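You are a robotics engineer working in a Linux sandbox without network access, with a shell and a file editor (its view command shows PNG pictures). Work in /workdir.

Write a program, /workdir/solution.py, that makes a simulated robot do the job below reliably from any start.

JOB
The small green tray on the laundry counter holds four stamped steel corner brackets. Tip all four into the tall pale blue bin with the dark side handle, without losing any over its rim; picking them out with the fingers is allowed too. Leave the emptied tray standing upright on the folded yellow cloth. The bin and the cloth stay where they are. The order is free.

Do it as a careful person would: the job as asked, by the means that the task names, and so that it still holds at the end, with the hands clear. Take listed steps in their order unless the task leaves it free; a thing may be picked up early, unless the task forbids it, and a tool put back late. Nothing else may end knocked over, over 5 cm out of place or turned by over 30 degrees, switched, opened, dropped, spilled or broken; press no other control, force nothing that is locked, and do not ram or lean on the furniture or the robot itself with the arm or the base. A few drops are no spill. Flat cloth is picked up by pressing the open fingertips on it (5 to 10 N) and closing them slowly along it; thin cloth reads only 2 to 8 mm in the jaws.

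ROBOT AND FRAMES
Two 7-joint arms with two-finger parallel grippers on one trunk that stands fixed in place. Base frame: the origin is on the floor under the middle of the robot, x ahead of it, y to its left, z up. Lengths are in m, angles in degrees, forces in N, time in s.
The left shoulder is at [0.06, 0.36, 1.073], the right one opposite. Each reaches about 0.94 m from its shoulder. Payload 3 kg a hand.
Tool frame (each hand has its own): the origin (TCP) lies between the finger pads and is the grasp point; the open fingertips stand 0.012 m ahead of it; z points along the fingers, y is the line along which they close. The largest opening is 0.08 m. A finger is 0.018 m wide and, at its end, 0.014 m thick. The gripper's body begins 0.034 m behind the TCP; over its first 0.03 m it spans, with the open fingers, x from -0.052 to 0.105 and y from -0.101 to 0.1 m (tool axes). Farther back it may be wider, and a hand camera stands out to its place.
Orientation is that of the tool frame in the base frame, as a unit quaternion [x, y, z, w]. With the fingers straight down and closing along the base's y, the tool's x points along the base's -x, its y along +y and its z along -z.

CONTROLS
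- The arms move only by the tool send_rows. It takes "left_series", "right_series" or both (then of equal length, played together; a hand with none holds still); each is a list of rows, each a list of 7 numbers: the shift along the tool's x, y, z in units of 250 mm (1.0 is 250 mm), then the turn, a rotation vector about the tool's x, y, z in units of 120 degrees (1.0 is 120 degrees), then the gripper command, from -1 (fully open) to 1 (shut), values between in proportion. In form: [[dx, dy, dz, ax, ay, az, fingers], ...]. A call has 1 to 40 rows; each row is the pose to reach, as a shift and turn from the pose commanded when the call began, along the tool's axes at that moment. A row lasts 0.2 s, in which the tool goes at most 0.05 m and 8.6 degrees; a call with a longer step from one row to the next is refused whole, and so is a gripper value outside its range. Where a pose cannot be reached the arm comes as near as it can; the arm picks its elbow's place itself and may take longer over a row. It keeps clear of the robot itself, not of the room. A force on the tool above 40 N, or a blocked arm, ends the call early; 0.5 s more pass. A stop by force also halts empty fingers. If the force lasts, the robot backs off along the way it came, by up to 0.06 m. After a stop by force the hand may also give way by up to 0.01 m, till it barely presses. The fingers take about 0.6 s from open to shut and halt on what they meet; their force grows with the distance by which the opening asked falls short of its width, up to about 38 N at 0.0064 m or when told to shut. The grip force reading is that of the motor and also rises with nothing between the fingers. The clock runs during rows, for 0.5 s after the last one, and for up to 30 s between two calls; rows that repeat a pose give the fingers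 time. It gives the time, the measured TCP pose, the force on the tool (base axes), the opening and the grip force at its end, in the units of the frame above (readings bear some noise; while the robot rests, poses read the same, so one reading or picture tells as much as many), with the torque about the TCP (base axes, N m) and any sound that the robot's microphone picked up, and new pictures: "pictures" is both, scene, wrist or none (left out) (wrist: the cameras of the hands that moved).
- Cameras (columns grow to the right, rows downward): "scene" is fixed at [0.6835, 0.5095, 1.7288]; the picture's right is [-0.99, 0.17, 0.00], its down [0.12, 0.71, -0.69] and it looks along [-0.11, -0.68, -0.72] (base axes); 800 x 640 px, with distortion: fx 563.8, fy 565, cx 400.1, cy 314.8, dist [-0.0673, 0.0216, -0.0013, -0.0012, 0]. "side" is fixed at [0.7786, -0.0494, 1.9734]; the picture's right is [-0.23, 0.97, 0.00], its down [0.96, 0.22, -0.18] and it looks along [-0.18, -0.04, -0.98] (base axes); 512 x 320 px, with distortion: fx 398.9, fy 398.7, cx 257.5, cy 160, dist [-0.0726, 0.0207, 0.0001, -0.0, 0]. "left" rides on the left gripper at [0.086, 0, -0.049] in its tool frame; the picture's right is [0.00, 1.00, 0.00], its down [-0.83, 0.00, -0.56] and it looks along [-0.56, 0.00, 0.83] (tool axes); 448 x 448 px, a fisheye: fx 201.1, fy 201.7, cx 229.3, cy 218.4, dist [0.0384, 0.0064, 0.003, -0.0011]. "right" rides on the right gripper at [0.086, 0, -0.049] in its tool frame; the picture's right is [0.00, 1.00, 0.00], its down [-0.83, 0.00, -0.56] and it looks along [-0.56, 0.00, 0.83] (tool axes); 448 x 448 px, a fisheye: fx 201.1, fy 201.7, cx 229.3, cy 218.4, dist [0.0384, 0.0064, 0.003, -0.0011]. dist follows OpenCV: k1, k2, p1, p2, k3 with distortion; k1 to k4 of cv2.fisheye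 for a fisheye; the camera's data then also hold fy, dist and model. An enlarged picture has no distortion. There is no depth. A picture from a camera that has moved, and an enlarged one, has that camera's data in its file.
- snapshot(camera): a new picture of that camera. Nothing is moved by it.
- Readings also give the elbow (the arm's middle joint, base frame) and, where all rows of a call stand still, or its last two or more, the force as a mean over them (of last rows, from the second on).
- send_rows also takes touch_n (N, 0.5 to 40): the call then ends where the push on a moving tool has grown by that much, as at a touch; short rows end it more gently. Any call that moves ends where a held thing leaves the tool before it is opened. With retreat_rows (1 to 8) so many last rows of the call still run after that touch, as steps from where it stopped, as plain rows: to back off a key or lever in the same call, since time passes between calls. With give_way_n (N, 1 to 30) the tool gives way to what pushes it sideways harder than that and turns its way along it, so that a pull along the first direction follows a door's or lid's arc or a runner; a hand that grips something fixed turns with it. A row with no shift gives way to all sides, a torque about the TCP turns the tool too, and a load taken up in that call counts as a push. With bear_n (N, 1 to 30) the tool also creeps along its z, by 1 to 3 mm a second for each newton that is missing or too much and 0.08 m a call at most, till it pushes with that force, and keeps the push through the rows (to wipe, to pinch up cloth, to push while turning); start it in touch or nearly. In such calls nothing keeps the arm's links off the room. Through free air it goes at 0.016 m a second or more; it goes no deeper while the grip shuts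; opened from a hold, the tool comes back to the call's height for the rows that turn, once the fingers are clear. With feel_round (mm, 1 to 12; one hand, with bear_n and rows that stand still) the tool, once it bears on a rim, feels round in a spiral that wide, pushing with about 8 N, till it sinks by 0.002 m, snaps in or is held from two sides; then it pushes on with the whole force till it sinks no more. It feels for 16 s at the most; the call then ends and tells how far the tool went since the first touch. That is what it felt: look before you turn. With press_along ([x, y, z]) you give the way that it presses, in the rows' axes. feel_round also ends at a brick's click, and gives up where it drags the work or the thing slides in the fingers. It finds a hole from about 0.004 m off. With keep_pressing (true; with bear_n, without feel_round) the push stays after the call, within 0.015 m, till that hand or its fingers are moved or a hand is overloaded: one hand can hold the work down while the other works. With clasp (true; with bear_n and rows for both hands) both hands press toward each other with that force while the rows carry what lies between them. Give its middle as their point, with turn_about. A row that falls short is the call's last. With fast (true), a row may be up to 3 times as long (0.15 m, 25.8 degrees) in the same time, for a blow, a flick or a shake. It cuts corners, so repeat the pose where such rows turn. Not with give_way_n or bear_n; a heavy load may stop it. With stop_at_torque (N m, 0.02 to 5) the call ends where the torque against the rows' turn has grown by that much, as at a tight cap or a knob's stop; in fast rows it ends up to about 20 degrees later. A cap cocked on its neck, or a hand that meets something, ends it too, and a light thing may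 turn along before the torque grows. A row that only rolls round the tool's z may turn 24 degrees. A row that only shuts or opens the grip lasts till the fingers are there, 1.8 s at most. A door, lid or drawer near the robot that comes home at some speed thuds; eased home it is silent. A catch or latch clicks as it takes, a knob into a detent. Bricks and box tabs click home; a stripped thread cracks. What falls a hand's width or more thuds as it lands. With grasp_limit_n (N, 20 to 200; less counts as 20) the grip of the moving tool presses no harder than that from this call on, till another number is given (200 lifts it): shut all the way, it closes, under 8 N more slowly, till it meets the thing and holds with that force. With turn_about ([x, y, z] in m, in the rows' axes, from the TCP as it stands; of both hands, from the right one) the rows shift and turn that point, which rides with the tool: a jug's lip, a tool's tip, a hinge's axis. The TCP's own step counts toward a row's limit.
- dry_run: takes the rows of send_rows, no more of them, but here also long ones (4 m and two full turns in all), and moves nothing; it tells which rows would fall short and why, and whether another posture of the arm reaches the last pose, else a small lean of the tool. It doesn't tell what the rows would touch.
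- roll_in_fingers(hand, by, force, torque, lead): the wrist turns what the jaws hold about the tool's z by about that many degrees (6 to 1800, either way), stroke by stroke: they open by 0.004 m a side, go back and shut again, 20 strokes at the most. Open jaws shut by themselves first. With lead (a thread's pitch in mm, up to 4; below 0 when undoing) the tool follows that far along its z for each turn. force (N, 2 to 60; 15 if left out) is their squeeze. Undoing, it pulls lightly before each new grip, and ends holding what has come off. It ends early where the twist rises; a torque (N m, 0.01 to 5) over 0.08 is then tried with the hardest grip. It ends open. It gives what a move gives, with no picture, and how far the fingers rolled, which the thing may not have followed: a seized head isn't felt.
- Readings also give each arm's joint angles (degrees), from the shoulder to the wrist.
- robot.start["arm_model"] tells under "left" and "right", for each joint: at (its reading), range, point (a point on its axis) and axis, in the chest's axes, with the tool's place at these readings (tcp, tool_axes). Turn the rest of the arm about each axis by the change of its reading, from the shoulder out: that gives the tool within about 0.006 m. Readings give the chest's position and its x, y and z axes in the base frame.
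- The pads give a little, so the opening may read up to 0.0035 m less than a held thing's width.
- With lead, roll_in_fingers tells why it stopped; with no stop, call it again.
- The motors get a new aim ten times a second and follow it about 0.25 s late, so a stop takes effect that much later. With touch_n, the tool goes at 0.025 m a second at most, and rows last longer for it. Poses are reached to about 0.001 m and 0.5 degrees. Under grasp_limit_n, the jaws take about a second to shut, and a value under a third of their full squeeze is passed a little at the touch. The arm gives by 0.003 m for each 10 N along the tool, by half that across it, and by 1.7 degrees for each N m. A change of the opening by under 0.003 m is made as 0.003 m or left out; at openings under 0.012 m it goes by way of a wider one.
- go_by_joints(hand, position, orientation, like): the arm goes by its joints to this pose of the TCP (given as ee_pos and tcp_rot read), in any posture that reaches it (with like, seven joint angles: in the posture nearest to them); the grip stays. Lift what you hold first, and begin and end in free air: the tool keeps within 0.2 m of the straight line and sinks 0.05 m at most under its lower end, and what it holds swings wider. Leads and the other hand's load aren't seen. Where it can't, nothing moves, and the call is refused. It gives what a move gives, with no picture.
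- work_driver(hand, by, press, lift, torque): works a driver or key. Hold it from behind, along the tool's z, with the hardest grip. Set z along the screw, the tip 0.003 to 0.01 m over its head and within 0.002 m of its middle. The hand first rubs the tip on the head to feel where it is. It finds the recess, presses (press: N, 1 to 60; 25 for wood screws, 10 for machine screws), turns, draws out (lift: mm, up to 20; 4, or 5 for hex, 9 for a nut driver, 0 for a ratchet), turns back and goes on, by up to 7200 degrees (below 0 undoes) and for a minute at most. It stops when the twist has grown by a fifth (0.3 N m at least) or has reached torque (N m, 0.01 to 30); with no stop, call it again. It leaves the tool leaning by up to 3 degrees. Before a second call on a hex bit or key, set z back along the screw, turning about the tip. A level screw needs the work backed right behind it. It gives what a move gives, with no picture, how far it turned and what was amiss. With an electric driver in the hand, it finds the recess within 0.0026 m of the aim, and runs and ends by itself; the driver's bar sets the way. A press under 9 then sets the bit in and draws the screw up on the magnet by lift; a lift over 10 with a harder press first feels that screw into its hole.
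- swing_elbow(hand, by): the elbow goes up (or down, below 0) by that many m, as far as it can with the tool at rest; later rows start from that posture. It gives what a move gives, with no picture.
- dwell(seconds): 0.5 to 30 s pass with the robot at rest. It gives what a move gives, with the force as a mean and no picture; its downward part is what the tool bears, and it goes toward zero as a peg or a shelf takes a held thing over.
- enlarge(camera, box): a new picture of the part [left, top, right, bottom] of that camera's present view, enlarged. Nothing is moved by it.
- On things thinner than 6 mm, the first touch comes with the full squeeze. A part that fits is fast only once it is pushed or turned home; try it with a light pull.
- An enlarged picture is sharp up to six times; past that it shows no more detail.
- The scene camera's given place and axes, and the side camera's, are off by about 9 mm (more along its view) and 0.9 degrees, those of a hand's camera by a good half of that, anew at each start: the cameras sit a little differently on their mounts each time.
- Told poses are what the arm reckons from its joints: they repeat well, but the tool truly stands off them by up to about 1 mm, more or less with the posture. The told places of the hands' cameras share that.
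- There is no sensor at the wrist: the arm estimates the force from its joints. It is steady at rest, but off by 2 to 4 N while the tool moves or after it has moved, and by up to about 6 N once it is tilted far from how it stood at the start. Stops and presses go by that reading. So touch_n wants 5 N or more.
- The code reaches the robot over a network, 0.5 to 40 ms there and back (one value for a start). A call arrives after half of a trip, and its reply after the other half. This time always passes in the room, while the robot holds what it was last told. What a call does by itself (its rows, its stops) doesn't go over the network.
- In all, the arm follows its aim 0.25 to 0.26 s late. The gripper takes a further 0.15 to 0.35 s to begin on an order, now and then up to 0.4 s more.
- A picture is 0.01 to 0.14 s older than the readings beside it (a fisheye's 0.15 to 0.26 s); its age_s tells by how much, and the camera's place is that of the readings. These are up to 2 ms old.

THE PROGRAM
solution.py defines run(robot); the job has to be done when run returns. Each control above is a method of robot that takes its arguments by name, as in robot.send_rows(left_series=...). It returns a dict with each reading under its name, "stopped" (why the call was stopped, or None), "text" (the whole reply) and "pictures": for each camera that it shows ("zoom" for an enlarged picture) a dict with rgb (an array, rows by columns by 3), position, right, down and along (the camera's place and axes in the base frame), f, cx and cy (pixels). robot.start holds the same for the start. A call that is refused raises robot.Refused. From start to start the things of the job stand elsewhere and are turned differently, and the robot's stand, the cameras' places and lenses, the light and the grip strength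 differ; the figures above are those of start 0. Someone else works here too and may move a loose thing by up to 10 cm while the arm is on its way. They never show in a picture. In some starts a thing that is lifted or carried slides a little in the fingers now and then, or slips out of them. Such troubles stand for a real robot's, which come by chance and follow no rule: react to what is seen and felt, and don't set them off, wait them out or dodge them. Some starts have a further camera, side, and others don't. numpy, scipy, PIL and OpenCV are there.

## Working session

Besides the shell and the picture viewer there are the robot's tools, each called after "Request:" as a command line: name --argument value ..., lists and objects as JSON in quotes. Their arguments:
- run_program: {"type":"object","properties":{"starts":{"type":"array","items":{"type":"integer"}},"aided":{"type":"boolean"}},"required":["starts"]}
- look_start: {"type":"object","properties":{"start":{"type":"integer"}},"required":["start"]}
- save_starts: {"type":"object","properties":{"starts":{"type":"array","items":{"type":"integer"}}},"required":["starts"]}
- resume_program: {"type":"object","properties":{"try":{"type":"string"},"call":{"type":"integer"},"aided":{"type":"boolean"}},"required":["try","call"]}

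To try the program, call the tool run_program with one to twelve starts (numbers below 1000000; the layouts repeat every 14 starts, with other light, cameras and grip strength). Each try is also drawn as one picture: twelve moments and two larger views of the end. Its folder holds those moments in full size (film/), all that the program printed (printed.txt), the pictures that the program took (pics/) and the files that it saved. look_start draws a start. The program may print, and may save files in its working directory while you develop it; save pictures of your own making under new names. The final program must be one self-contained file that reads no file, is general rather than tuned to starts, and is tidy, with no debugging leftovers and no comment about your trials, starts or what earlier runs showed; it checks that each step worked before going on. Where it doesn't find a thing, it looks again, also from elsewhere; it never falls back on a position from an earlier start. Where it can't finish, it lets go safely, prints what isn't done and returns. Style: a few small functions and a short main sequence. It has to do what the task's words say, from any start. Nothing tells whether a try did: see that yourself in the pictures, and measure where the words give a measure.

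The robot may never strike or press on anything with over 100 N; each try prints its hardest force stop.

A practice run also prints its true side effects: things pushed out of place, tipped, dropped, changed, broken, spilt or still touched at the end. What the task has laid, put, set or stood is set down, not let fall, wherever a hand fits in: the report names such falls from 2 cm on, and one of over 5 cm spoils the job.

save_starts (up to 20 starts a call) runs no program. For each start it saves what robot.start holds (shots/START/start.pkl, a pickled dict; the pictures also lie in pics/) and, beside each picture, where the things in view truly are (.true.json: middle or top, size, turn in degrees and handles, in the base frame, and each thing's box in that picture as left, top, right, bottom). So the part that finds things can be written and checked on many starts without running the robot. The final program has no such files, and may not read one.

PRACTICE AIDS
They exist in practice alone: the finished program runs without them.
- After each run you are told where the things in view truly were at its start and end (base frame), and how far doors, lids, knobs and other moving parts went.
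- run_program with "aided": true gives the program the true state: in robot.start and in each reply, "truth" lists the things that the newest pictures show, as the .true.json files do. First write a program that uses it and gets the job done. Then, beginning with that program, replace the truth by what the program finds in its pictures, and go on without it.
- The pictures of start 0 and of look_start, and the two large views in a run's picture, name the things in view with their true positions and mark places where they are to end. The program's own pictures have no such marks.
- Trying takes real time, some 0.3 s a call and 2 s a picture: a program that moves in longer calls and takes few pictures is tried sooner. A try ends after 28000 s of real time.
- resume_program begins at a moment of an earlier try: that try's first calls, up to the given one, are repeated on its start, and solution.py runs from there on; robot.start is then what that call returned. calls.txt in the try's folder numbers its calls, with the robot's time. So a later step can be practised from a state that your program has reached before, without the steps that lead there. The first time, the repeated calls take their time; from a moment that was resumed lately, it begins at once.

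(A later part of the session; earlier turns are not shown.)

```bash
cd /workdir/dev; python digest.py $(ls ../runs | tail -1 | cut -c1-3)
```

```text
== 010_start31
17 L0 at [ 0.56 -0.07]: 0.48/2 0.47/2 0.46/2 0.45/3
35 move_tray #19 True to [ 0.654 -0.028 0.92 ]
41 L1 at [ 0.65 -0.03]: 0.51/4 0.48/1 0.47/3 0.46/2
58 FUMBLE [ 0.678 -0.02 1.095]
58 drop_in_bin #35 False
66 L2 at [ 0.65 -0.03]: 0.47/4 0.46/4 0.45/4 0.45/3
84 FUMBLE [ 0.692 -0.056 1.134]
84 go FAILED
84 drop_in_bin #53 False
91 L3 at [ 0.65 -0.03]: 0.51/4 0.47/4 0.47/4 +
124 L4 at [ 0.65 -0.03]: 0.51/3 0.50/3 0.29/63
142 FUMBLE [ 0.656 -0.067 1.135]
142 go FAILED
142 drop_in_bin #92 False
149 L5 at [ 0.65 -0.03]: 0.47/3
166 FUMBLE [ 0.71 -0.131 1.135]
166 go FAILED
166 drop_in_bin #110 False
173 L6 at [ 0.65 -0.03]: 
173 best_pinch NONE
183 L7 at [ 0.65 -0.16]: 
183 best_pinch NONE
183 go FAILED
183 go FAILED
183 go FAILED
183 L8 at [ 0.78 -0.16]: T[([0.786, -0.218, 0.932], 90)]
183 best_pinch NONE
194 L9 at [ 0.78 -0.03]: 0.32/141 0.29/122 0.29/110
194 best_pinch 4.5 [ 0.695 -0.027 0.952 -0.156 -0.01 -3.856] 0.030
207 L10 at [ 0.65 -0.29]: 0.31/91 0.29/201 0.28/157
207 best_pinch 5.5 [ 0.654 -0.352 0.938 3.912 -0.373 5.448] 0.016
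221 L11 at [ 0.54 -0.16]: 
221 best_pinch NONE
230 L12 at [ 0.54 -0.03]: 
230 best_pinch NONE
240 L13 at [ 0.54 -0.29]: 0.30/247
240 best_pinch 3.9 [ 0.604 -0.362 0.954 -1.118 0.121 6.209] 0.030
251 L14 at [0.65 0.1 ]: 0.38/130 T[([0.734, 0.078, 0.928], 90)]
261 L15 at [0.78 0.1 ]: 0.39/2 0.35/141 0.31/148 T[([0.734, 0.078, 0.928], 90)]
261 best_pinch 4.8 [ 0.741 0.054 0.936 58.286 5.718 10.572] 0.016
274 take #171 False width 0.0160
281 L16 at [ 0.65 -0.03]: 0.29/90
281 best_pinch 8.1 [ 0.739 0.008 0.943 -10.746 8.158 -17.502] 0.016
292 L17 at [ 0.65 -0.16]: 
292 best_pinch NONE
292 go FAILED
292 go FAILED
292 go FAILED
292 L18 at [ 0.78 -0.16]: T[([0.786, -0.218, 0.932], 90)]
292 best_pinch NONE
302 L19 at [ 0.78 -0.03]: 0.31/131 0.34/153 0.31/99
302 best_pinch 6.2 [ 0.708 -0.02 0.961 91.2 15.275 0.32 ] 0.030
314 L20 at [ 0.65 -0.29]: 0.30/56 0.28/221 0.30/181
314 best_pinch 7.0 [ 0.694 -0.36 0.941 12.999 23.943 7.385] 0.030
329 L21 at [ 0.54 -0.16]: 
329 best_pinch NONE
338 L22 at [ 0.54 -0.03]: 
338 best_pinch NONE
347 L23 at [ 0.54 -0.29]: 0.32/248 0.29/325
347 best_pinch 3.0 [ 0.602 -0.361 0.955 -1.223 0.102 4.801] 0.030
359 L24 at [0.65 0.1 ]: 0.31/129 T[([0.734, 0.078, 0.928], 90)]
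359 best_pinch 6.3 [ 0.598 0.141 0.961 98.521 10.097 1.513] 0.016
369 L25 at [0.78 0.1 ]: 0.41/2 0.32/152 0.32/133 T[([0.734, 0.078, 0.928], 90)]
369 best_pinch 3.6 [ 0.745 0.059 0.938 58.078 7.264 9.611] 0.016
385 take #231 False width 0.0300
393 L26 at [ 0.65 -0.03]: 0.33/89 0.31/142
393 best_pinch 5.6 [ 0.73 -0.023 0.963 -5.449 18.242 -34.503] 0.016
405 L27 at [ 0.65 -0.16]: 
405 best_pinch NONE
405 go FAILED
405 go FAILED
405 go FAILED
405 L28 at [ 0.78 -0.16]: T[([0.786, -0.218, 0.932], 90)]
405 best_pinch NONE
415 L29 at [ 0.78 -0.03]: 0.37/122 0.32/124 0.37/142
415 best_pinch 7.4 [ 0.835 0.043 0.941 9.831 22.855 8.407] 0.030
427 L30 at [ 0.65 -0.29]: 0.30/56 0.28/184
427 best_pinch 6.7 [ 0.687 -0.354 0.943 13.33 12.042 7.636] 0.016
444 L31 at [ 0.54 -0.16]: 
444 best_pinch NONE
453 L32 at [ 0.54 -0.03]: 
453 best_pinch NONE
463 L33 at [ 0.54 -0.29]: 0.30/324 0.29/246
463 best_pinch 4.6 [ 0.46 -0.277 0.927 1.359 -12.085 4.681] 0.016
474 L34 at [0.65 0.1 ]: 0.31/125 T[([0.734, 0.078, 0.928], 90)]
474 best_pinch 6.2 [ 0.598 0.133 0.961 98.343 10.181 1.493] 0.016
485 L35 at [0.78 0.1 ]: 0.38/1 0.34/147 0.28/147 T[([0.734, 0.078, 0.928], 90)]
485 best_pinch 4.8 [ 0.742 0.054 0.936 56.781 6.527 10.07 ] 0.016
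500 take #291 False width 0.0160
509 L36 at [ 0.65 -0.03]: 
509 best_pinch NONE
519 L37 at [ 0.65 -0.16]: 0.28/54
519 best_pinch NONE
519 go FAILED
519 go FAILED
519 go FAILED
519 L38 at [ 0.78 -0.16]: T[([0.786, -0.218, 0.932], 90)]
519 best_pinch NONE
534 L39 at [ 0.78 -0.03]: 0.38/121 0.39/150 0.31/121
534 best_pinch 8.7 [ 0.71 -0.063 0.957 91.26 16.864 0.371] 0.030
548 take #316 False width 0.0300
557 L40 at [ 0.65 -0.03]: 0.30/88
557 best_pinch 8.4 [ 0.74 0.01 0.944 -10.534 8.42 -16.674] 0.016
568 L41 at [ 0.65 -0.16]: 0.28/55
568 best_pinch NONE
568 go FAILED
568 go FAILED
568 go FAILED
568 L42 at [ 0.78 -0.16]: T[([0.786, -0.218, 0.932], 90)]
568 best_pinch NONE
583 L43 at [ 0.78 -0.03]: 0.40/127 0.32/130 0.34/152
583 best_pinch 6.7 [ 0.708 -0.021 0.959 91.81 16.29 0.515] 0.030
594 L44 at [ 0.65 -0.29]: 0.29/56 0.29/225
594 best_pinch 8.6 [ 0.621 -0.353 0.937 -0.693 0.07 5.787] 0.016
609 L45 at [ 0.54 -0.16]: 
609 best_pinch NONE
618 L46 at [ 0.54 -0.03]: 
618 best_pinch NONE
627 L47 at [ 0.54 -0.29]: 0.29/248 0.28/330
627 best_pinch 5.6 [ 0.602 -0.36 0.943 -1.031 0.078 4.359] 0.030
639 L48 at [0.65 0.1 ]: 0.36/168 T[([0.734, 0.078, 0.928], 90)]
639 best_pinch 9.4 [ 0.599 0.136 0.956 98.234 10.341 1.497] 0.016
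649 L49 at [0.78 0.1 ]: 0.38/1 0.31/127 0.30/149 T[([0.734, 0.078, 0.928], 90)]
649 best_pinch 6.4 [ 0.742 0.054 0.935 57.082 8.286 8.924] 0.016
660 L50 at [0.54 0.1 ]: 0.31/135
660 best_pinch 8.1 [ 0.626 0.127 0.966 -2.677 10.768 -13.932] 0.016
672 L51 at [ 0.65 -0.42]: 0.28/224
672 best_pinch 6.8 [ 0.657 -0.386 0.939 3.634 -0.455 7.156] 0.016
681 L52 at [ 0.78 -0.42]: 0.34/214 0.33/234
681 best_pinch 3.4 [ 0.764 -0.423 0.952 8.994 8.72 19.245] 0.030
694 take #394 False width 0.0300
704 L53 at [ 0.65 -0.03]: 0.29/83
704 best_pinch 7.8 [ 0.739 0.015 0.941 -5.299 10.108 -14.49 ] 0.016
715 L54 at [ 0.65 -0.16]: 
715 best_pinch NONE
715 go FAILED
715 go FAILED
715 go FAILED
715 L55 at [ 0.78 -0.16]: T[([0.786, -0.218, 0.932], 90)]
715 best_pinch NONE
726 L56 at [ 0.78 -0.03]: 0.39/113 0.31/130 0.33/151
726 best_pinch 7.3 [ 0.709 -0.007 0.958 91.425 16.556 0.412] 0.030
739 take #419 False width 0.0300
748 L57 at [ 0.65 -0.03]: 0.29/87
748 best_pinch 9.0 [ 0.737 0.011 0.945 -10.525 8.855 -14.899] 0.016
760 L58 at [ 0.65 -0.16]: 0.28/56
760 best_pinch NONE
760 go FAILED
760 go FAILED
760 go FAILED
760 L59 at [ 0.78 -0.16]: T[([0.786, -0.218, 0.932], 90)]
760 best_pinch NONE
775 L60 at [ 0.78 -0.03]: 0.39/121 0.34/120 0.28/38
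775 best_pinch 10.8 [ 0.837 0.041 0.943 10.615 24.048 24.173] 0.030
788 L61 at [ 0.65 -0.29]: 0.31/55 0.30/195 0.28/161
788 best_pinch 6.4 [ 0.652 -0.353 0.94 -1.459 0.16 6.267] 0.016
803 L62 at [ 0.54 -0.16]: 
803 best_pinch NONE
812 L63 at [ 0.54 -0.03]: 
812 best_pinch NONE
822 L64 at [ 0.54 -0.29]: 0.29/247 0.29/306
822 best_pinch 5.5 [ 0.502 -0.35 0.938 0.034 -0.003 4.41 ] 0.016
833 L65 at [0.65 0.1 ]: 0.38/127 T[([0.734, 0.078, 0.928], 90)]
833 best_pinch 6.3 [ 0.598 0.141 0.958 98.129 11.179 1.597] 0.016
844 L66 at [0.78 0.1 ]: 0.42/2 0.32/153 0.31/134 T[([0.734, 0.078, 0.928], 90)]
844 best_pinch 4.0 [ 0.742 0.054 0.937 57.831 6.982 9.784] 0.016 +
876 L67 at [ 0.65 -0.03]: 0.29/208
876 best_pinch 6.8 [ 0.73 0.011 0.94 -2.292 -0.294 -7.338] 0.016
887 L68 at [ 0.65 -0.16]: 0.28/55
887 best_pinch NONE
887 go FAILED
887 go FAILED
887 go FAILED
887 L69 at [ 0.78 -0.16]: T[([0.862, -0.216, 0.932], 90), ([0.786, -0.218, 0.932], 90)]
887 best_pinch NONE
902 L70 at [ 0.78 -0.03]: 0.38/198 0.43/127
902 best_pinch NONE
916 L71 at [ 0.65 -0.29]: 0.30/56 0.30/221
916 best_pinch 6.3 [ 0.621 -0.353 0.938 0.294 -0.03 5.771] 0.016
930 L72 at [ 0.54 -0.16]: 
930 best_pinch NONE
939 L73 at [ 0.54 -0.03]: 
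939 best_pinch NONE
949 L74 at [ 0.54 -0.29]: 0.29/263 0.29/324
949 best_pinch 6.3 [ 0.558 -0.353 0.939 -0.239 0.019 4.626] 0.016
959 L75 at [0.65 0.1 ]: 0.38/381
959 best_pinch 6.1 [ 0.627 0.167 0.962 7.824 12.565 -3.528] 0.016
970 L76 at [0.78 0.1 ]: 0.34/146 0.31/179
970 best_pinch NONE
982 L77 at [0.54 0.1 ]: 0.30/392
982 best_pinch NONE
995 L78 at [ 0.65 -0.42]: 
995 best_pinch NONE
1002 L79 at [ 0.78 -0.42]: 0.34/253 0.33/225
1002 best_pinch 4.4 [ 0.72 -0.419 0.963 89.791 21.206 -0.077] 0.016
1015 take #564 False width 0.0160
1026 L80 at [ 0.65 -0.03]: 0.33/208
1026 best_pinch 7.2 [ 0.741 -0.026 0.942 13.164 8.505 14.094] 0.016
1037 L81 at [ 0.65 -0.16]: 0.29/174
1037 best_pinch 8.9 [ 0.726 -0.076 0.966 -14.924 2.69 -32.105] 0.016
1037 go FAILED
1037 go FAILED
1037 go FAILED
1037 L82 at [ 0.78 -0.16]: T[([0.862, -0.216, 0.932], 90), ([0.786, -0.218, 0.932], 90)]
1037 best_pinch NONE
1048 L83 at [ 0.78 -0.03]: 0.32/142 0.32/189
1048 best_pinch 10.2 [ 0.851 0.045 0.957 5.125 35.694 -1.977] 0.030
1059 L84 at [ 0.65 -0.29]: 0.29/57 0.29/223
1059 best_pinch 6.7 [ 0.624 -0.353 0.937 0.774 -0.086 6.359] 0.016
1073 L85 at [ 0.54 -0.16]: 
1073 best_pinch NONE
1083 L86 at [ 0.54 -0.03]: 
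1083 best_pinch NONE
1092 L87 at [ 0.54 -0.29]: 0.30/246
1092 best_pinch 5.3 [ 0.595 -0.354 0.947 1.303 -0.138 6.068] 0.016
1103 L88 at [0.65 0.1 ]: 0.37/372
1103 best_pinch 7.5 [ 0.621 0.116 0.96 6.711 0.533 -4.534] 0.016
1113 L89 at [0.78 0.1 ]: 0.35/144
1113 best_pinch NONE
1126 L90 at [0.54 0.1 ]: 0.28/377
1126 best_pinch 9.4 [ 0.631 0.127 0.965 -1.464 -0.216 -8.466] 0.016
1138 L91 at [ 0.65 -0.42]: 0.28/248
1138 best_pinch 4.1 [ 0.663 -0.425 0.972 -0.653 -0.017 -1.447] 0.030
1146 L92 at [ 0.78 -0.42]: 0.36/230 0.32/272
1146 best_pinch 3.9 [ 0.768 -0.488 0.945 -7.26 10.487 -11.638] 0.030
1158 take #642 False width 0.0300
1171 L93 at [ 0.65 -0.03]: 
1171 best_pinch NONE
1181 L94 at [ 0.65 -0.16]: 0.28/57
1181 best_pinch NONE
1181 go FAILED
1181 go FAILED
1181 go FAILED
1181 L95 at [ 0.78 -0.16]: T[([0.862, -0.216, 0.932], 90), ([0.786, -0.218, 0.932], 90)]
1181 best_pinch NONE
1196 L96 at [ 0.78 -0.03]: 0.35/145 0.34/152
1196 best_pinch 17.3 [ 0.851 0.036 0.95 -1.392 36.081 -3.994] 0.030
1209 L97 at [ 0.65 -0.29]: 0.29/88
1209 best_pinch NONE
1221 L98 at [ 0.54 -0.16]: 
1221 best_pinch NONE
1230 L99 at [ 0.54 -0.03]: 
1230 best_pinch NONE
1239 L100 at [ 0.54 -0.29]: 0.29/326 0.29/256
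1239 best_pinch 7.0 [ 0.449 -0.281 0.928 0.775 -12.025 2.265] 0.016
1250 L101 at [0.65 0.1 ]: 0.37/407
1260 L102 at [0.78 0.1 ]: 0.33/148 0.29/177
1260 best_pinch NONE
1273 L103 at [0.54 0.1 ]: 0.31/412 0.30/404
1273 best_pinch 9.5 [ 0.62 0.171 0.964 -2.518 11.122 -10.549] 0.016
1285 L104 at [ 0.65 -0.42]: 0.28/229
1285 best_pinch 9.4 [ 0.651 -0.398 0.943 25.088 -13.345 28.503] 0.016
1295 L105 at [ 0.78 -0.42]: 0.37/223 0.30/241
1295 best_pinch 4.2 [ 0.754 -0.42 0.958 6.465 8.372 25.973] 0.016
1310 take #722 False width 0.0160
1318 L106 at [ 0.65 -0.03]: 0.31/208
1318 best_pinch 7.3 [ 0.73 0.01 0.938 -7.123 -0.772 -6.177] 0.016
1328 L107 at [ 0.65 -0.16]: 0.30/56
1328 best_pinch NONE
1328 go FAILED
1328 go FAILED
1328 go FAILED
1328 L108 at [ 0.78 -0.16]: T[([0.862, -0.216, 0.932], 90), ([0.786, -0.218, 0.932], 90)]
1328 best_pinch NONE
1344 L109 at [ 0.78 -0.03]: 0.32/140 0.31/156
1344 best_pinch NONE
1356 L110 at [ 0.65 -0.29]: 0.30/54 0.29/226
1356 best_pinch 9.0 [ 0.62 -0.354 0.937 -0.51 0.047 5.278] 0.016
1370 L111 at [ 0.54 -0.16]: 
1370 best_pinch NONE
1379 L112 at [ 0.54 -0.03]: 
1379 best_pinch NONE
1388 L113 at [ 0.54 -0.29]: 
1388 best_pinch NONE
1398 L114 at [0.65 0.1 ]: 0.36/411
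1398 best_pinch 5.8 [ 0.572 0.129 0.948 2.408 0.74 -17.596] 0.016
1409 L115 at [0.78 0.1 ]: 0.33/145 0.29/175
1409 best_pinch NONE
1422 L116 at [0.54 0.1 ]: 0.30/378
1422 best_pinch NONE
1434 L117 at [ 0.65 -0.42]: 0.28/256
1434 best_pinch 5.7 [ 0.7 -0.465 0.972 13.193 -5.674 24.203] 0.030
1442 L118 at [ 0.78 -0.42]: 0.37/272 0.37/225
1442 best_pinch 4.5 [ 0.753 -0.423 0.962 11.053 4.46 33.256] 0.016
1455 take #800 False width 0.0160
1465 L119 at [ 0.65 -0.03]: 
1465 best_pinch NONE
1475 L120 at [ 0.65 -0.16]: 
1475 best_pinch NONE
1475 go FAILED
1475 go FAILED
1475 go FAILED
1475 L121 at [ 0.78 -0.16]: T[([0.862, -0.216, 0.932], 90), ([0.786, -0.218, 0.932], 90)]
1475 best_pinch NONE
1485 L122 at [ 0.78 -0.03]: 0.36/209 0.40/132
1485 best_pinch 6.5 [ 0.707 -0.022 0.963 91.298 17.55 0.398] 0.030
1498 take #825 False width 0.0300
1507 L123 at [ 0.65 -0.03]: 0.30/207
1507 best_pinch 8.3 [ 0.742 -0.026 0.94 11.936 9.128 12.68 ] 0.016
1518 L124 at [ 0.65 -0.16]: 
1518 best_pinch NONE
1518 go FAILED
1518 go FAILED
1518 go FAILED
1518 L125 at [ 0.78 -0.16]: T[([0.862, -0.216, 0.932], 90), ([0.786, -0.218, 0.932], 90)]
1518 best_pinch NONE
1528 L126 at [ 0.78 -0.03]: 0.32/154 0.32/189
1528 best_pinch 12.9 [ 0.848 0.055 0.951 18.217 35.493 1.454] 0.030
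1539 L127 at [ 0.65 -0.29]: 
1539 best_pinch NONE
1548 L128 at [ 0.54 -0.16]: 
1548 best_pinch NONE
1557 L129 at [ 0.54 -0.03]: 
1557 best_pinch NONE
1567 L130 at [ 0.54 -0.29]: 0.30/219 0.29/305
1567 best_pinch 5.4 [ 0.518 -0.351 0.938 0.448 -0. 0.013] 0.016
1577 L131 at [0.65 0.1 ]: 0.36/410
1577 best_pinch 6.3 [ 0.575 0.164 0.94 3.758 0.664 -10.116] 0.016
1588 L132 at [0.78 0.1 ]: 0.32/143 0.32/160
1588 best_pinch NONE
1600 L133 at [0.54 0.1 ]: 0.33/382
1600 best_pinch NONE
1612 L134 at [ 0.65 -0.42]: 
1612 best_pinch NONE
1620 L135 at [ 0.78 -0.42]: 0.37/222 0.34/275
1620 best_pinch 3.8 [ 0.735 -0.489 0.946 -3.33 -0.34 -5.835] 0.030
1632 take #903 False width 0.0300
1644 L136 at [ 0.65 -0.03]: 0.30/209
1644 best_pinch 9.7 [ 0.734 -0.022 0.956 -5.757 19.377 -29.349] 0.016
1655 L137 at [ 0.65 -0.16]: 
1655 best_pinch NONE
1655 go FAILED
1655 go FAILED
1655 go FAILED
1655 L138 at [ 0.78 -0.16]: T[([0.862, -0.216, 0.932], 90), ([0.786, -0.218, 0.932], 90)]
1655 best_pinch NONE
1665 L139 at [ 0.78 -0.03]: 0.31/137 0.31/197
1665 best_pinch 17.3 [ 0.708 -0.014 0.961 -5.64 9.389 -18.525] 0.016
1678 L140 at [ 0.65 -0.29]: 0.29/57
1678 best_pinch NONE
1693 L141 at [ 0.54 -0.16]: 
1693 best_pinch NONE
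1702 L142 at [ 0.54 -0.03]: 
1702 best_pinch NONE
1711 L143 at [ 0.54 -0.29]: 0.32/246 0.28/325
1711 best_pinch 4.5 [ 0.604 -0.36 0.941 -0.608 0.053 5.006] 0.030
1722 L144 at [0.65 0.1 ]: 0.37/408
1722 best_pinch 5.5 [ 0.574 0.125 0.945 2.535 0.665 -15.021] 0.016
1732 L145 at [0.78 0.1 ]: 0.35/155 0.28/167
1732 best_pinch NONE
1745 L146 at [0.54 0.1 ]: 0.31/386
1745 best_pinch NONE
1757 L147 at [ 0.65 -0.42]: 
1757 best_pinch NONE
1764 L148 at [ 0.78 -0.42]: 0.35/227 0.34/212
1764 best_pinch 6.8 [ 0.708 -0.445 0.949 20.562 -10.99 29.296] 0.030
1777 take #983 False width 0.0300
1785 L149 at [ 0.65 -0.03]: 0.32/211
1785 best_pinch 11.6 [ 0.699 -0.02 0.954 93.042 22.135 1.176] 0.016
1797 L150 at [ 0.65 -0.16]: 
1797 best_pinch NONE
1797 go FAILED
1797 go FAILED
1797 go FAILED
1797 L151 at [ 0.78 -0.16]: T[([0.862, -0.216, 0.932], 90), ([0.786, -0.218, 0.932], 90)]
1797 best_pinch NONE
1807 L152 at [ 0.78 -0.03]: 0.46/154 0.32/156
1807 best_pinch 9.4 [ 0.838 0.048 0.947 1.803 23.466 15.489] 0.030
1821 take #1007 False width 0.0300
1832 L153 at [ 0.65 -0.03]: 0.30/208
1832 best_pinch 8.3 [ 0.738 0.008 0.945 -5.825 10.775 -9.259] 0.016
1842 L154 at [ 0.65 -0.16]: 
1842 best_pinch NONE
1842 go FAILED
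1842 go FAILED
1842 go FAILED
1842 L155 at [ 0.78 -0.16]: T[([0.862, -0.216, 0.932], 90), ([0.786, -0.218, 0.932], 90)]
1842 best_pinch NONE
1852 L156 at [ 0.78 -0.03]: 0.37/199 0.32/140
1852 best_pinch NONE
1865 L157 at [ 0.65 -0.29]: 0.30/58 0.29/202
1865 best_pinch 6.9 [ 0.641 -0.353 0.938 -0.23 0.028 7.002] 0.016
1880 L158 at [ 0.54 -0.16]: 
1880 best_pinch NONE
1889 L159 at [ 0.54 -0.03]: 
1889 best_pinch NONE
1899 L160 at [ 0.54 -0.29]: 0.30/249
1899 best_pinch 7.5 [ 0.601 -0.36 0.942 88.805 -2.371 0.049] 0.016
< truncated lines 391-1473 >
...8 at [ 0.77 -0. ]: 0.31/4 T[([0.683, -0.017, 0.932], 90)]
192 best_pinch NONE
199 go FAILED
199 L9 at [ 0.77 -0.13]: 0.36/48 T[([0.737, -0.192, 0.932], 90)]
199 best_pinch NONE
213 L10 at [ 0.54 -0. ]: 0.37/4
223 L11 at [ 0.54 -0.13]: 
223 best_pinch NONE
232 L12 at [0.64 0.13]: 0.33/115
232 best_pinch 7.6 [ 0.63 0.139 0.971 4.303 12.465 -18.729] 0.030
242 L13 at [0.77 0.13]: 
242 best_pinch NONE
252 L14 at [ 0.64 -0.26]: 0.32/18 0.32/72 T[([0.737, -0.192, 0.932], 90)]
252 best_pinch NONE
272 L15 at [0.54 0.13]: 0.31/132
272 best_pinch 11.9 [ 0.595 0.129 0.954 99.755 27.635 4.751] 0.016
283 L16 at [ 0.54 -0.26]: 0.30/282
283 best_pinch 3.6 [ 0.484 -0.263 0.937 -1.026 -0.001 -0.035] 0.030
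299 FUMBLE [0.592 0.006 1.076]
299 drop_in_bin #171 False
307 L17 at [ 0.64 -0. ]: 0.43/9 0.40/7 T[([0.683, -0.017, 0.932], 90), ([0.652, -0.018, 0.932], 90)]
307 best_pinch 3.7 [ 0.661 -0.008 0.944 108.423 8.389 2.794] 0.016
325 FUMBLE [ 0.7 -0.088 1.135]
325 go FAILED
325 drop_in_bin #189 False
334 L18 at [ 0.65 -0. ]: 0.41/5 T[([0.654, -0.017, 0.932], 90)] +
366 L19 at [0.65 0. ]: 
366 best_pinch NONE
376 L20 at [ 0.65 -0.13]: 0.35/19 T[([0.737, -0.192, 0.932], 90)]
376 best_pinch NONE
389 go FAILED
389 L21 at [ 0.78 -0.13]: 0.37/16 T[([0.82, -0.108, 0.928], 90), ([0.737, -0.192, 0.932], 90)]
389 best_pinch NONE
404 L22 at [0.78 0. ]:
404 best_pinch NONE
413 L23 at [ 0.54 -0.13]: 
413 best_pinch NONE
422 L24 at [ 0.65 -0.26]: 0.32/46 T[([0.737, -0.192, 0.932], 90)]
422 best_pinch NONE
436 L25 at [0.54 0. ]: 
436 best_pinch NONE
446 L26 at [0.65 0.13]: 0.34/320
446 best_pinch 3.4 [ 0.634 0.122 0.963 6.119 0.892 -8.323] 0.016
456 L27 at [0.78 0.13]: 0.30/290
456 best_pinch NONE
467 L28 at [ 0.54 -0.26]: 0.31/283
467 best_pinch 4.0 [ 0.466 -0.252 0.94 -0.665 -11.984 1.296] 0.016
477 L29 at [0.54 0.13]: 0.31/338
477 best_pinch 8.2 [ 0.583 0.12 0.942 -3.048 10.366 -16.809] 0.016
490 take #281 False width 0.0159
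497 L30 at [0.65 0. ]: 
497 best_pinch NONE
507 L31 at [ 0.65 -0.13]: 0.38/18 T[([0.737, -0.192, 0.932], 90)]
507 best_pinch NONE
519 go FAILED
519 L32 at [ 0.78 -0.13]: 0.34/13 T[([0.82, -0.108, 0.928], 90), ([0.737, -0.192, 0.932], 90)]
519 best_pinch NONE
532 L33 at [0.78 0. ]: 
532 best_pinch NONE
541 L34 at [ 0.54 -0.13]: 
541 best_pinch NONE
551 L35 at [ 0.65 -0.26]: 0.34/51 T[([0.737, -0.192, 0.932], 90)]
551 best_pinch NONE
564 L36 at [0.54 0. ]: 
564 best_pinch NONE
575 L37 at [0.65 0.13]: 0.38/353
575 best_pinch 3.0 [ 0.568 0.133 0.945 5.036 13.478 -28.476] 0.016
585 L38 at [0.78 0.13]: 
585 best_pinch NONE
595 L39 at [ 0.54 -0.26]: 0.30/281
595 best_pinch 3.6 [ 0.484 -0.263 0.937 -0.459 0.004 0.477] 0.030
605 L40 at [0.54 0.13]: 
605 best_pinch NONE
619 take #351 False width 0.0159
626 L41 at [0.65 0. ]: 
626 best_pinch NONE
636 L42 at [ 0.65 -0.13]: 0.37/25 T[([0.737, -0.192, 0.932], 90)]
636 best_pinch NONE
649 go FAILED
649 L43 at [ 0.78 -0.13]: 0.35/50 T[([0.82, -0.108, 0.928], 90), ([0.737, -0.192, 0.932], 90)]
649 best_pinch 9.4 [ 0.675 -0.193 0.948 -15.869 34.461 15.162] 0.016
663 L44 at [0.78 0. ]: 
663 best_pinch NONE
672 L45 at [ 0.54 -0.13]:
672 best_pinch NONE
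681 L46 at [ 0.65 -0.26]: 0.31/49 T[([0.737, -0.192, 0.932], 90)]
681 best_pinch NONE
695 L47 at [0.54 0. ]: 
695 best_pinch NONE
705 L48 at [0.65 0.13]: 0.38/308
705 best_pinch 3.7 [ 0.598 0.133 0.96 95.802 11.432 1.162] 0.016
716 L49 at [0.78 0.13]: 0.28/297
716 best_pinch NONE
727 L50 at [ 0.54 -0.26]: 0.31/283
727 best_pinch 4.2 [ 0.461 -0.253 0.929 -0.31 -11.992 1.23 ] 0.016
737 L51 at [0.54 0.13]: 0.31/322
737 best_pinch NONE
750 take #421 False width 0.0159
759 L52 at [ 0.65 -0. ]: 
759 best_pinch NONE
769 L53 at [ 0.65 -0.13]: 0.34/16 T[([0.737, -0.192, 0.932], 90)]
769 best_pinch NONE
780 go FAILED
780 L54 at [ 0.78 -0.13]: 0.38/16 T[([0.82, -0.108, 0.928], 90), ([0.737, -0.192, 0.932], 90)]
780 best_pinch NONE
795 L55 at [ 0.78 -0. ]: 
795 best_pinch NONE
804 L56 at [ 0.54 -0.13]: 
804 best_pinch NONE
813 L57 at [ 0.65 -0.26]: 0.31/20 T[([0.737, -0.192, 0.932], 90)]
813 best_pinch NONE
826 L58 at [ 0.54 -0. ]: 
826 best_pinch NONE
836 L59 at [0.65 0.13]: 0.36/339
836 best_pinch NONE
847 L60 at [0.78 0.13]: 
847 best_pinch NONE
857 L61 at [ 0.54 -0.26]: 0.30/273
857 best_pinch 3.6 [ 0.476 -0.254 0.956 -0.831 0.015 1.055] 0.016
867 L62 at [0.54 0.13]: 0.31/339
867 best_pinch 13.0 [ 0.582 0.121 0.945 9.373 7.599 -19.104] 0.016
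881 take #491 False width 0.0159
889 L63 at [0.65 0. ]: 
889 best_pinch NONE
899 L64 at [ 0.65 -0.13]: 0.37/19 T[([0.737, -0.192, 0.932], 90)]
899 best_pinch NONE
912 go FAILED
912 L65 at [ 0.78 -0.13]: 0.35/18 T[([0.82, -0.108, 0.928], 90), ([0.737, -0.192, 0.932], 90)]
912 best_pinch NONE
929 L66 at [0.78 0. ]: 
929 best_pinch NONE
938 L67 at [ 0.54 -0.13]: 
938 best_pinch NONE
947 L68 at [ 0.65 -0.26]: 0.35/17 T[([0.737, -0.192, 0.932], 90)]
947 best_pinch NONE
961 L69 at [0.54 0. ]: 
961 best_pinch NONE
971 L70 at [0.65 0.13]: 0.37/336
971 best_pinch 7.7 [ 0.598 0.138 0.963 96.804 11.492 1.371] 0.016
981 L71 at [0.78 0.13]: 
981 best_pinch NONE
991 L72 at [ 0.54 -0.26]: 0.32/283
991 best_pinch 5.5 [ 0.466 -0.253 0.936 -0.836 -12.012 -0.805] 0.016
1001 L73 at [0.54 0.13]: 0.30/356
1001 best_pinch NONE
1015 take #561 False width 0.0159
1022 L74 at [ 0.65 -0. ]: 
1022 best_pinch NONE
1032 L75 at [ 0.65 -0.13]: 0.35/15 T[([0.737, -0.192, 0.932], 90)]
1032 best_pinch NONE
1044 go FAILED
1044 L76 at [ 0.78 -0.13]: 0.36/49 T[([0.82, -0.108, 0.928], 90), ([0.737, -0.192, 0.932], 90)]
1044 best_pinch 4.9 [ 0.677 -0.191 0.957 -0.452 34.649 20.806] 0.030
1053 L77 at [ 0.78 -0. ]: 
1053 best_pinch NONE
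1061 L78 at [ 0.54 -0.13]: 
1061 best_pinch NONE
1071 L79 at [ 0.65 -0.26]: 0.36/39 T[([0.737, -0.192, 0.932], 90)]
1071 best_pinch NONE
1085 L80 at [ 0.54 -0. ]: 
1085 best_pinch NONE
1095 L81 at [0.65 0.13]: 0.39/309
1095 best_pinch 7.9 [ 0.599 0.134 0.959 96.816 11.35 1.357] 0.016
1109 take #613 False width 0.0300
1127 L82 at [ 0.65 -0. ]: 
1127 best_pinch NONE
1137 L83 at [ 0.65 -0.13]: 0.36/21 T[([0.737, -0.192, 0.932], 90)]
1137 best_pinch NONE
1150 go FAILED
1150 L84 at [ 0.78 -0.13]: 0.35/50 T[([0.82, -0.108, 0.928], 90), ([0.737, -0.192, 0.932], 90)]
1150 best_pinch 14.2 [ 0.676 -0.156 0.947 -14.889 35.145 7.061] 0.016
1165 L85 at [ 0.78 -0. ]: 
1165 best_pinch NONE
1173 L86 at [ 0.54 -0.13]: 
1173 best_pinch NONE
1182 L87 at [ 0.65 -0.26]: 0.35/33 T[([0.737, -0.192, 0.932], 90)]
1182 best_pinch NONE
1196 L88 at [ 0.54 -0. ]: 
1196 best_pinch NONE
1206 L89 at [0.65 0.13]: 0.32/321
1206 best_pinch 12.9 [ 0.6 0.129 0.958 97.052 10.651 1.318] 0.016
1216 L90 at [0.78 0.13]: 0.28/296
1216 best_pinch 11.0 [ 0.785 0.166 0.979 25.939 14.128 41.041] 0.030
1226 L91 at [ 0.54 -0.26]: 0.30/281
1226 best_pinch 6.8 [ 0.485 -0.263 0.937 -0.972 0.016 0.956] 0.030
1236 L92 at [0.54 0.13]: 0.30/357
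1236 best_pinch NONE
1251 take #691 False width 0.0300
1258 L93 at [ 0.65 -0. ]: 
1258 best_pinch NONE
1269 L94 at [ 0.65 -0.13]: 0.38/19 T[([0.737, -0.192, 0.932], 90)]
1269 best_pinch NONE
1281 go FAILED
1281 L95 at [ 0.78 -0.13]: 0.35/12 T[([0.82, -0.108, 0.928], 90), ([0.737, -0.192, 0.932], 90)]
1281 best_pinch NONE
1296 L96 at [ 0.78 -0. ]: 
1296 best_pinch NONE
1305 L97 at [ 0.54 -0.13]: 
1305 best_pinch NONE
1314 L98 at [ 0.65 -0.26]: 0.32/52 T[([0.737, -0.192, 0.932], 90)]
1314 best_pinch NONE
1328 L99 at [ 0.54 -0. ]: 
1328 best_pinch NONE
1338 L100 at [0.65 0.13]: 0.35/335
1338 best_pinch 9.0 [ 0.597 0.145 0.958 96.929 12.759 -10.379] 0.016
1348 L101 at [0.78 0.13]: 0.29/291
1348 best_pinch NONE
1359 L102 at [ 0.54 -0.26]: 0.30/281
1359 best_pinch 8.3 [ 0.484 -0.263 0.949 -1.085 0.005 0.262] 0.030
1369 L103 at [0.54 0.13]: 0.30/338
1369 best_pinch 13.6 [ 0.584 0.121 0.941 11.742 8.539 -17.426] 0.016
1383 take #761 False width 0.0300
1391 L104 at [0.65 0. ]: 
1391 best_pinch NONE
1401 L105 at [ 0.65 -0.13]: 0.34/20 T[([0.737, -0.192, 0.932], 90)]
1401 best_pinch NONE
1413 go FAILED
1413 L106 at [ 0.78 -0.13]: 0.41/18 T[([0.82, -0.108, 0.928], 90), ([0.737, -0.192, 0.932], 90)]
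1413 best_pinch NONE
1426 L107 at [0.78 0. ]: 
1426 best_pinch NONE
1435 L108 at [ 0.54 -0.13]: 
1435 best_pinch NONE
1444 L109 at [ 0.65 -0.26]: 0.33/17 T[([0.737, -0.192, 0.932], 90)]
1444 best_pinch NONE
1457 L110 at [0.54 0. ]: 
1457 best_pinch NONE
1467 L111 at [0.65 0.13]: 0.36/315
1467 best_pinch 8.3 [ 0.62 0.116 0.963 3.311 0.343 -5.926] 0.016
1477 L112 at [0.78 0.13]: 0.28/293
1477 best_pinch NONE
1488 L113 at [ 0.54 -0.26]: 0.31/282
1488 best_pinch 10.5 [ 0.452 -0.253 0.929 -0.521 -11.992 0.891] 0.016
1498 L114 at [0.54 0.13]: 0.30/340
1498 best_pinch 11.8 [ 0.581 0.119 0.941 -4.165 9.959 -17.577] 0.016
1511 take #831 False width 0.0159
1517 L115 at [0.65 0. ]: 
1517 best_pinch NONE
1527 L116 at [ 0.65 -0.13]: 0.38/22 T[([0.737, -0.192, 0.932], 90)]
1527 best_pinch NONE
1539 go FAILED
1539 L117 at [ 0.78 -0.13]: 0.39/13 T[([0.82, -0.108, 0.928], 90), ([0.737, -0.192, 0.932], 90)]
1539 best_pinch NONE
1551 L118 at [0.78 0. ]: 
1551 best_pinch NONE
1560 L119 at [ 0.54 -0.13]: 
1560 best_pinch NONE
1570 L120 at [ 0.65 -0.26]: 0.32/67 T[([0.737, -0.192, 0.932], 90)]
1570 best_pinch NONE
1583 L121 at [0.54 0. ]: 
1583 best_pinch NONE
1593 L122 at [0.65 0.13]: 0.35/320
1593 best_pinch 11.4 [ 0.634 0.123 0.964 5.302 0.905 -9.753] 0.016
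1602 L123 at [0.78 0.13]: 
1602 best_pinch NONE
1613 L124 at [ 0.54 -0.26]: 0.31/282
1613 best_pinch 10.3 [ 0.452 -0.252 0.93 -0.534 -11.996 0.49 ] 0.016
1623 L125 at [0.54 0.13]: 0.30/335
1623 best_pinch NONE
1637 take #901 False width 0.0159
1645 L126 at [ 0.65 -0. ]: 
1645 best_pinch NONE
1655 L127 at [ 0.65 -0.13]: 0.37/25 T[([0.737, -0.192, 0.932], 90)]
1655 best_pinch NONE
1667 go FAILED
1667 L128 at [ 0.78 -0.13]: 0.35/12 T[([0.82, -0.108, 0.928], 90), ([0.737, -0.192, 0.932], 90)]
1667 best_pinch NONE
1682 L129 at [ 0.78 -0. ]: 
1682 best_pinch NONE
1691 L130 at [ 0.54 -0.13]: 
1691 best_pinch NONE
1700 L131 at [ 0.65 -0.26]: 0.35/69 T[([0.737, -0.192, 0.932], 90)]
1700 best_pinch NONE
1714 L132 at [ 0.54 -0. ]: 
1714 best_pinch NONE
1724 L133 at [0.65 0.13]: 0.29/337
1724 best_pinch 11.3 [ 0.574 0.142 0.954 4.855 12.691 -24.925] 0.030
1734 L134 at [0.78 0.13]: 0.29/294
1734 best_pinch NONE
1745 L135 at [ 0.54 -0.26]: 0.30/283
1745 best_pinch 15.6 [ 0.466 -0.253 0.929 -0.504 -11.989 1.128] 0.016
1755 L136 at [0.54 0.13]: 0.29/339
1755 best_pinch 13.5 [ 0.583 0.121 0.943 11.596 8.426 -18.032] 0.016
1769 take #971 False width 0.0300
1775 L137 at [ 0.65 -0. ]: 
1775 best_pinch NONE
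1785 L138 at [ 0.65 -0.13]: 0.37/20 T[([0.737, -0.192, 0.932], 90)]
1785 best_pinch NONE
1797 go FAILED
1797 L139 at [ 0.78 -0.13]: 0.38/19 T[([0.82, -0.108, 0.928], 90), ([0.737, -0.192, 0.932], 90)]
1797 best_pinch NONE
1812 L140 at [ 0.78 -0. ]: 
1812 best_pinch NONE
1821 L141 at [ 0.54 -0.13]: 
1821 best_pinch NONE
1830 L142 at [ 0.65 -0.26]: 0.34/32 T[([0.737, -0.192, 0.932], 90)]
1830 best_pinch NONE
1844 L143 at [ 0.54 -0. ]: 
1844 best_pinch NONE
1853 L144 at [0.65 0.13]: 0.37/321
1853 best_pinch 10.4 [ 0.635 0.124 0.961 7.55 0.049 -0.369] 0.016
1863 L145 at [0.78 0.13]: 
1863 best_pinch NONE
1873 L146 at [ 0.54 -0.26]: 0.31/274
1873 best_pinch 12.3 [ 0.485 -0.221 0.939 88.455 5.406 -12.11 ] 0.016
1883 L147 at [0.54 0.13]: 0.30/349
1883 best_pinch 12.5 [ 0.581 0.129 0.941 0.412 11.423 -14.971] 0.016
1896 take #1041 False width 0.0159
1902 L148 at [ 0.65 -0. ]: 
1902 best_pinch NONE
1912 L149 at [ 0.65 -0.13]: 0.37/17 T[([0.737, -0.192, 0.932], 90)]
1912 best_pinch NONE
1924 go FAILED
1924 L150 at [ 0.78 -0.13]: 0.36/50 T[([0.82, -0.108, 0.928], 90), ([0.737, -0.192, 0.932], 90)]
1924 best_pinch 6.0 [ 0.677 -0.206 0.96 0.425 35.386 12.661] 0.030
1933 L151 at [ 0.78 -0. ]: 
1933 best_pinch NONE
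1941 L152 at [ 0.54 -0.13]: 
1941 best_pinch NONE
1951 L153 at [ 0.65 -0.26]: 0.29/66 T[([0.737, -0.192, 0.932], 90)]
1951 best_pinch NONE
1964 L154 at [ 0.54 -0. ]: 
1964 best_pinch NONE
1974 L155 at [0.65 0.13]: 0.39/319
1974 best_pinch NONE
1984 L156 at [0.78 0.13]: 
1984 best_pinch NONE
1995 L157 at [ 0.54 -0.26]: 0.30/282
1995 best_pinch 13.1 [ 0.483 -0.265 0.962 -1.106 0.009 0.445] 0.030
2004 L158 at [0.54 0.13]: 0.30/365
2004 best_pinch 9.3 [ 0.621 0.176 0.965 2.233 11.964 -8.501] 0.016
2018 take #1111 False width 0.0300
2036 L159 at [0.65 0. ]: 
2036 best_pinch NONE
2046 L160 at [ 0.65 -0.13]: 0.37/17 T[([0.737, -0.192, 0.932], 90)]
2046 best_pinch NONE
2058 go FAILED
2058 L161 at [ 0.78 -0.13]: 0.37/16 T[([0.82, -0.108, 0.928], 90), ([0.737, -0.192, 0.932], 90)]
2058 best_pinch NONE
2071 L162 at [0.78 0. ]: 
2071 best_pinch NONE
2080 L163 at [ 0.54 -0.13]: 
2080 best_pinch NONE
2089 L164 at [ 0.65 -0.26]: 0.31/56 T[([0.737, -0.192, 0.932], 90)]
2089 best_pinch NONE
2104 L165 at [0.54 0. ]: 
2104 best_pinch NONE
2113 L166 at [0.65 0.13]: 0.40/320
2113 best_pinch 12.3 [ 0.62 0.123 0.964 5.493 1. -10.401] 0.016
2123 L167 at [0.78 0.13]: 
2123 best_pinch NONE
2133 L168 at [ 0.54 -0.26]: 0.30/282
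2133 best_pinch 11.4 [ 0.482 -0.263 0.961 -0.588 0.004 0.348] 0.030
2143 L169 at [0.54 0.13]: 0.30/322
2143 best_pinch NONE
2158 take #1189 False width 0.0300
2166 L170 at [0.65 0. ]: 
2166 best_pinch NONE
2176 L171 at [ 0.65 -0.13]: 0.37/19 T[([0.737, -0.192, 0.932], 90)]
2176 best_pinch NONE
2187 go FAILED
2187 L172 at [ 0.78 -0.13]: 0.41/16 T[([0.82, -0.108, 0.928], 90), ([0.737, -0.192, 0.932], 90)]
2187 best_pinch NONE
2203 L173 at [0.78 0. ]: 
2203 best_pinch NONE
2211 L174 at [ 0.54 -0.13]: 
2211 best_pinch NONE
2221 L175 at [ 0.65 -0.26]: 0.35/22 T[([0.737, -0.192, 0.932], 90)]
2221 best_pinch NONE
2235 L176 at [0.54 0. ]: 
2235 best_pinch NONE
2244 L177 at [0.65 0.13]: 0.33/322
2244 best_pinch 15.0 [ 0.622 0.128 0.965 5.88 13.143 -12.839] 0.016
2254 L178 at [0.78 0.13]: 
2254 best_pinch NONE
2265 L179 at [ 0.54 -0.26]: 0.31/281
2265 best_pinch 13.9 [ 0.483 -0.263 0.958 88.647 4.038 -12.076] 0.016
2275 L180 at [0.54 0.13]: 0.31/326
2275 best_pinch NONE
2289 take #1259 False width 0.0159
2308 L181 at [0.65 0. ]: 
2308 best_pinch NONE
2318 L182 at [ 0.65 -0.13]: 0.34/23 T[([0.737, -0.192, 0.932], 90)]
2318 best_pinch NONE
2330 go FAILED
2330 L183 at [ 0.78 -0.13]: 0.41/14 T[([0.82, -0.108, 0.928], 90), ([0.737, -0.192, 0.932], 90)]
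2330 best_pinch NONE
2345 L184 at [0.78 0. ]: 
2345 best_pinch NONE
2353 L185 at [ 0.54 -0.13]: 
2353 best_pinch NONE
2363 L186 at [ 0.65 -0.26]: 0.34/15 T[([0.737, -0.192, 0.932], 90)]
2363 best_pinch NONE
2375 L187 at [0.54 0. ]: 
2375 best_pinch NONE
2385 L188 at [0.65 0.13]: 0.31/341
2385 best_pinch NONE
2395 L189 at [0.78 0.13]: 0.29/298
2395 best_pinch NONE
2406 L190 at [ 0.54 -0.26]: 0.31/282
2406 best_pinch 16.8 [ 0.467 -0.253 0.931 -0.338 -11.982 2.173] 0.016
2417 L191 at [0.54 0.13]: 0.32/323
2417 best_pinch NONE
2431 take #1337 False width 0.0159
2467 FUMBLE [0.628 0.088 0.983]
2470 move_tray #1363 True to [0.69 0.208 0.941]
2492 move_tray #1379 True to [0.688 0.203 0.941]
Not done: 1 of the brackets are not known to be in the bin.
2513 real 3597 s
```

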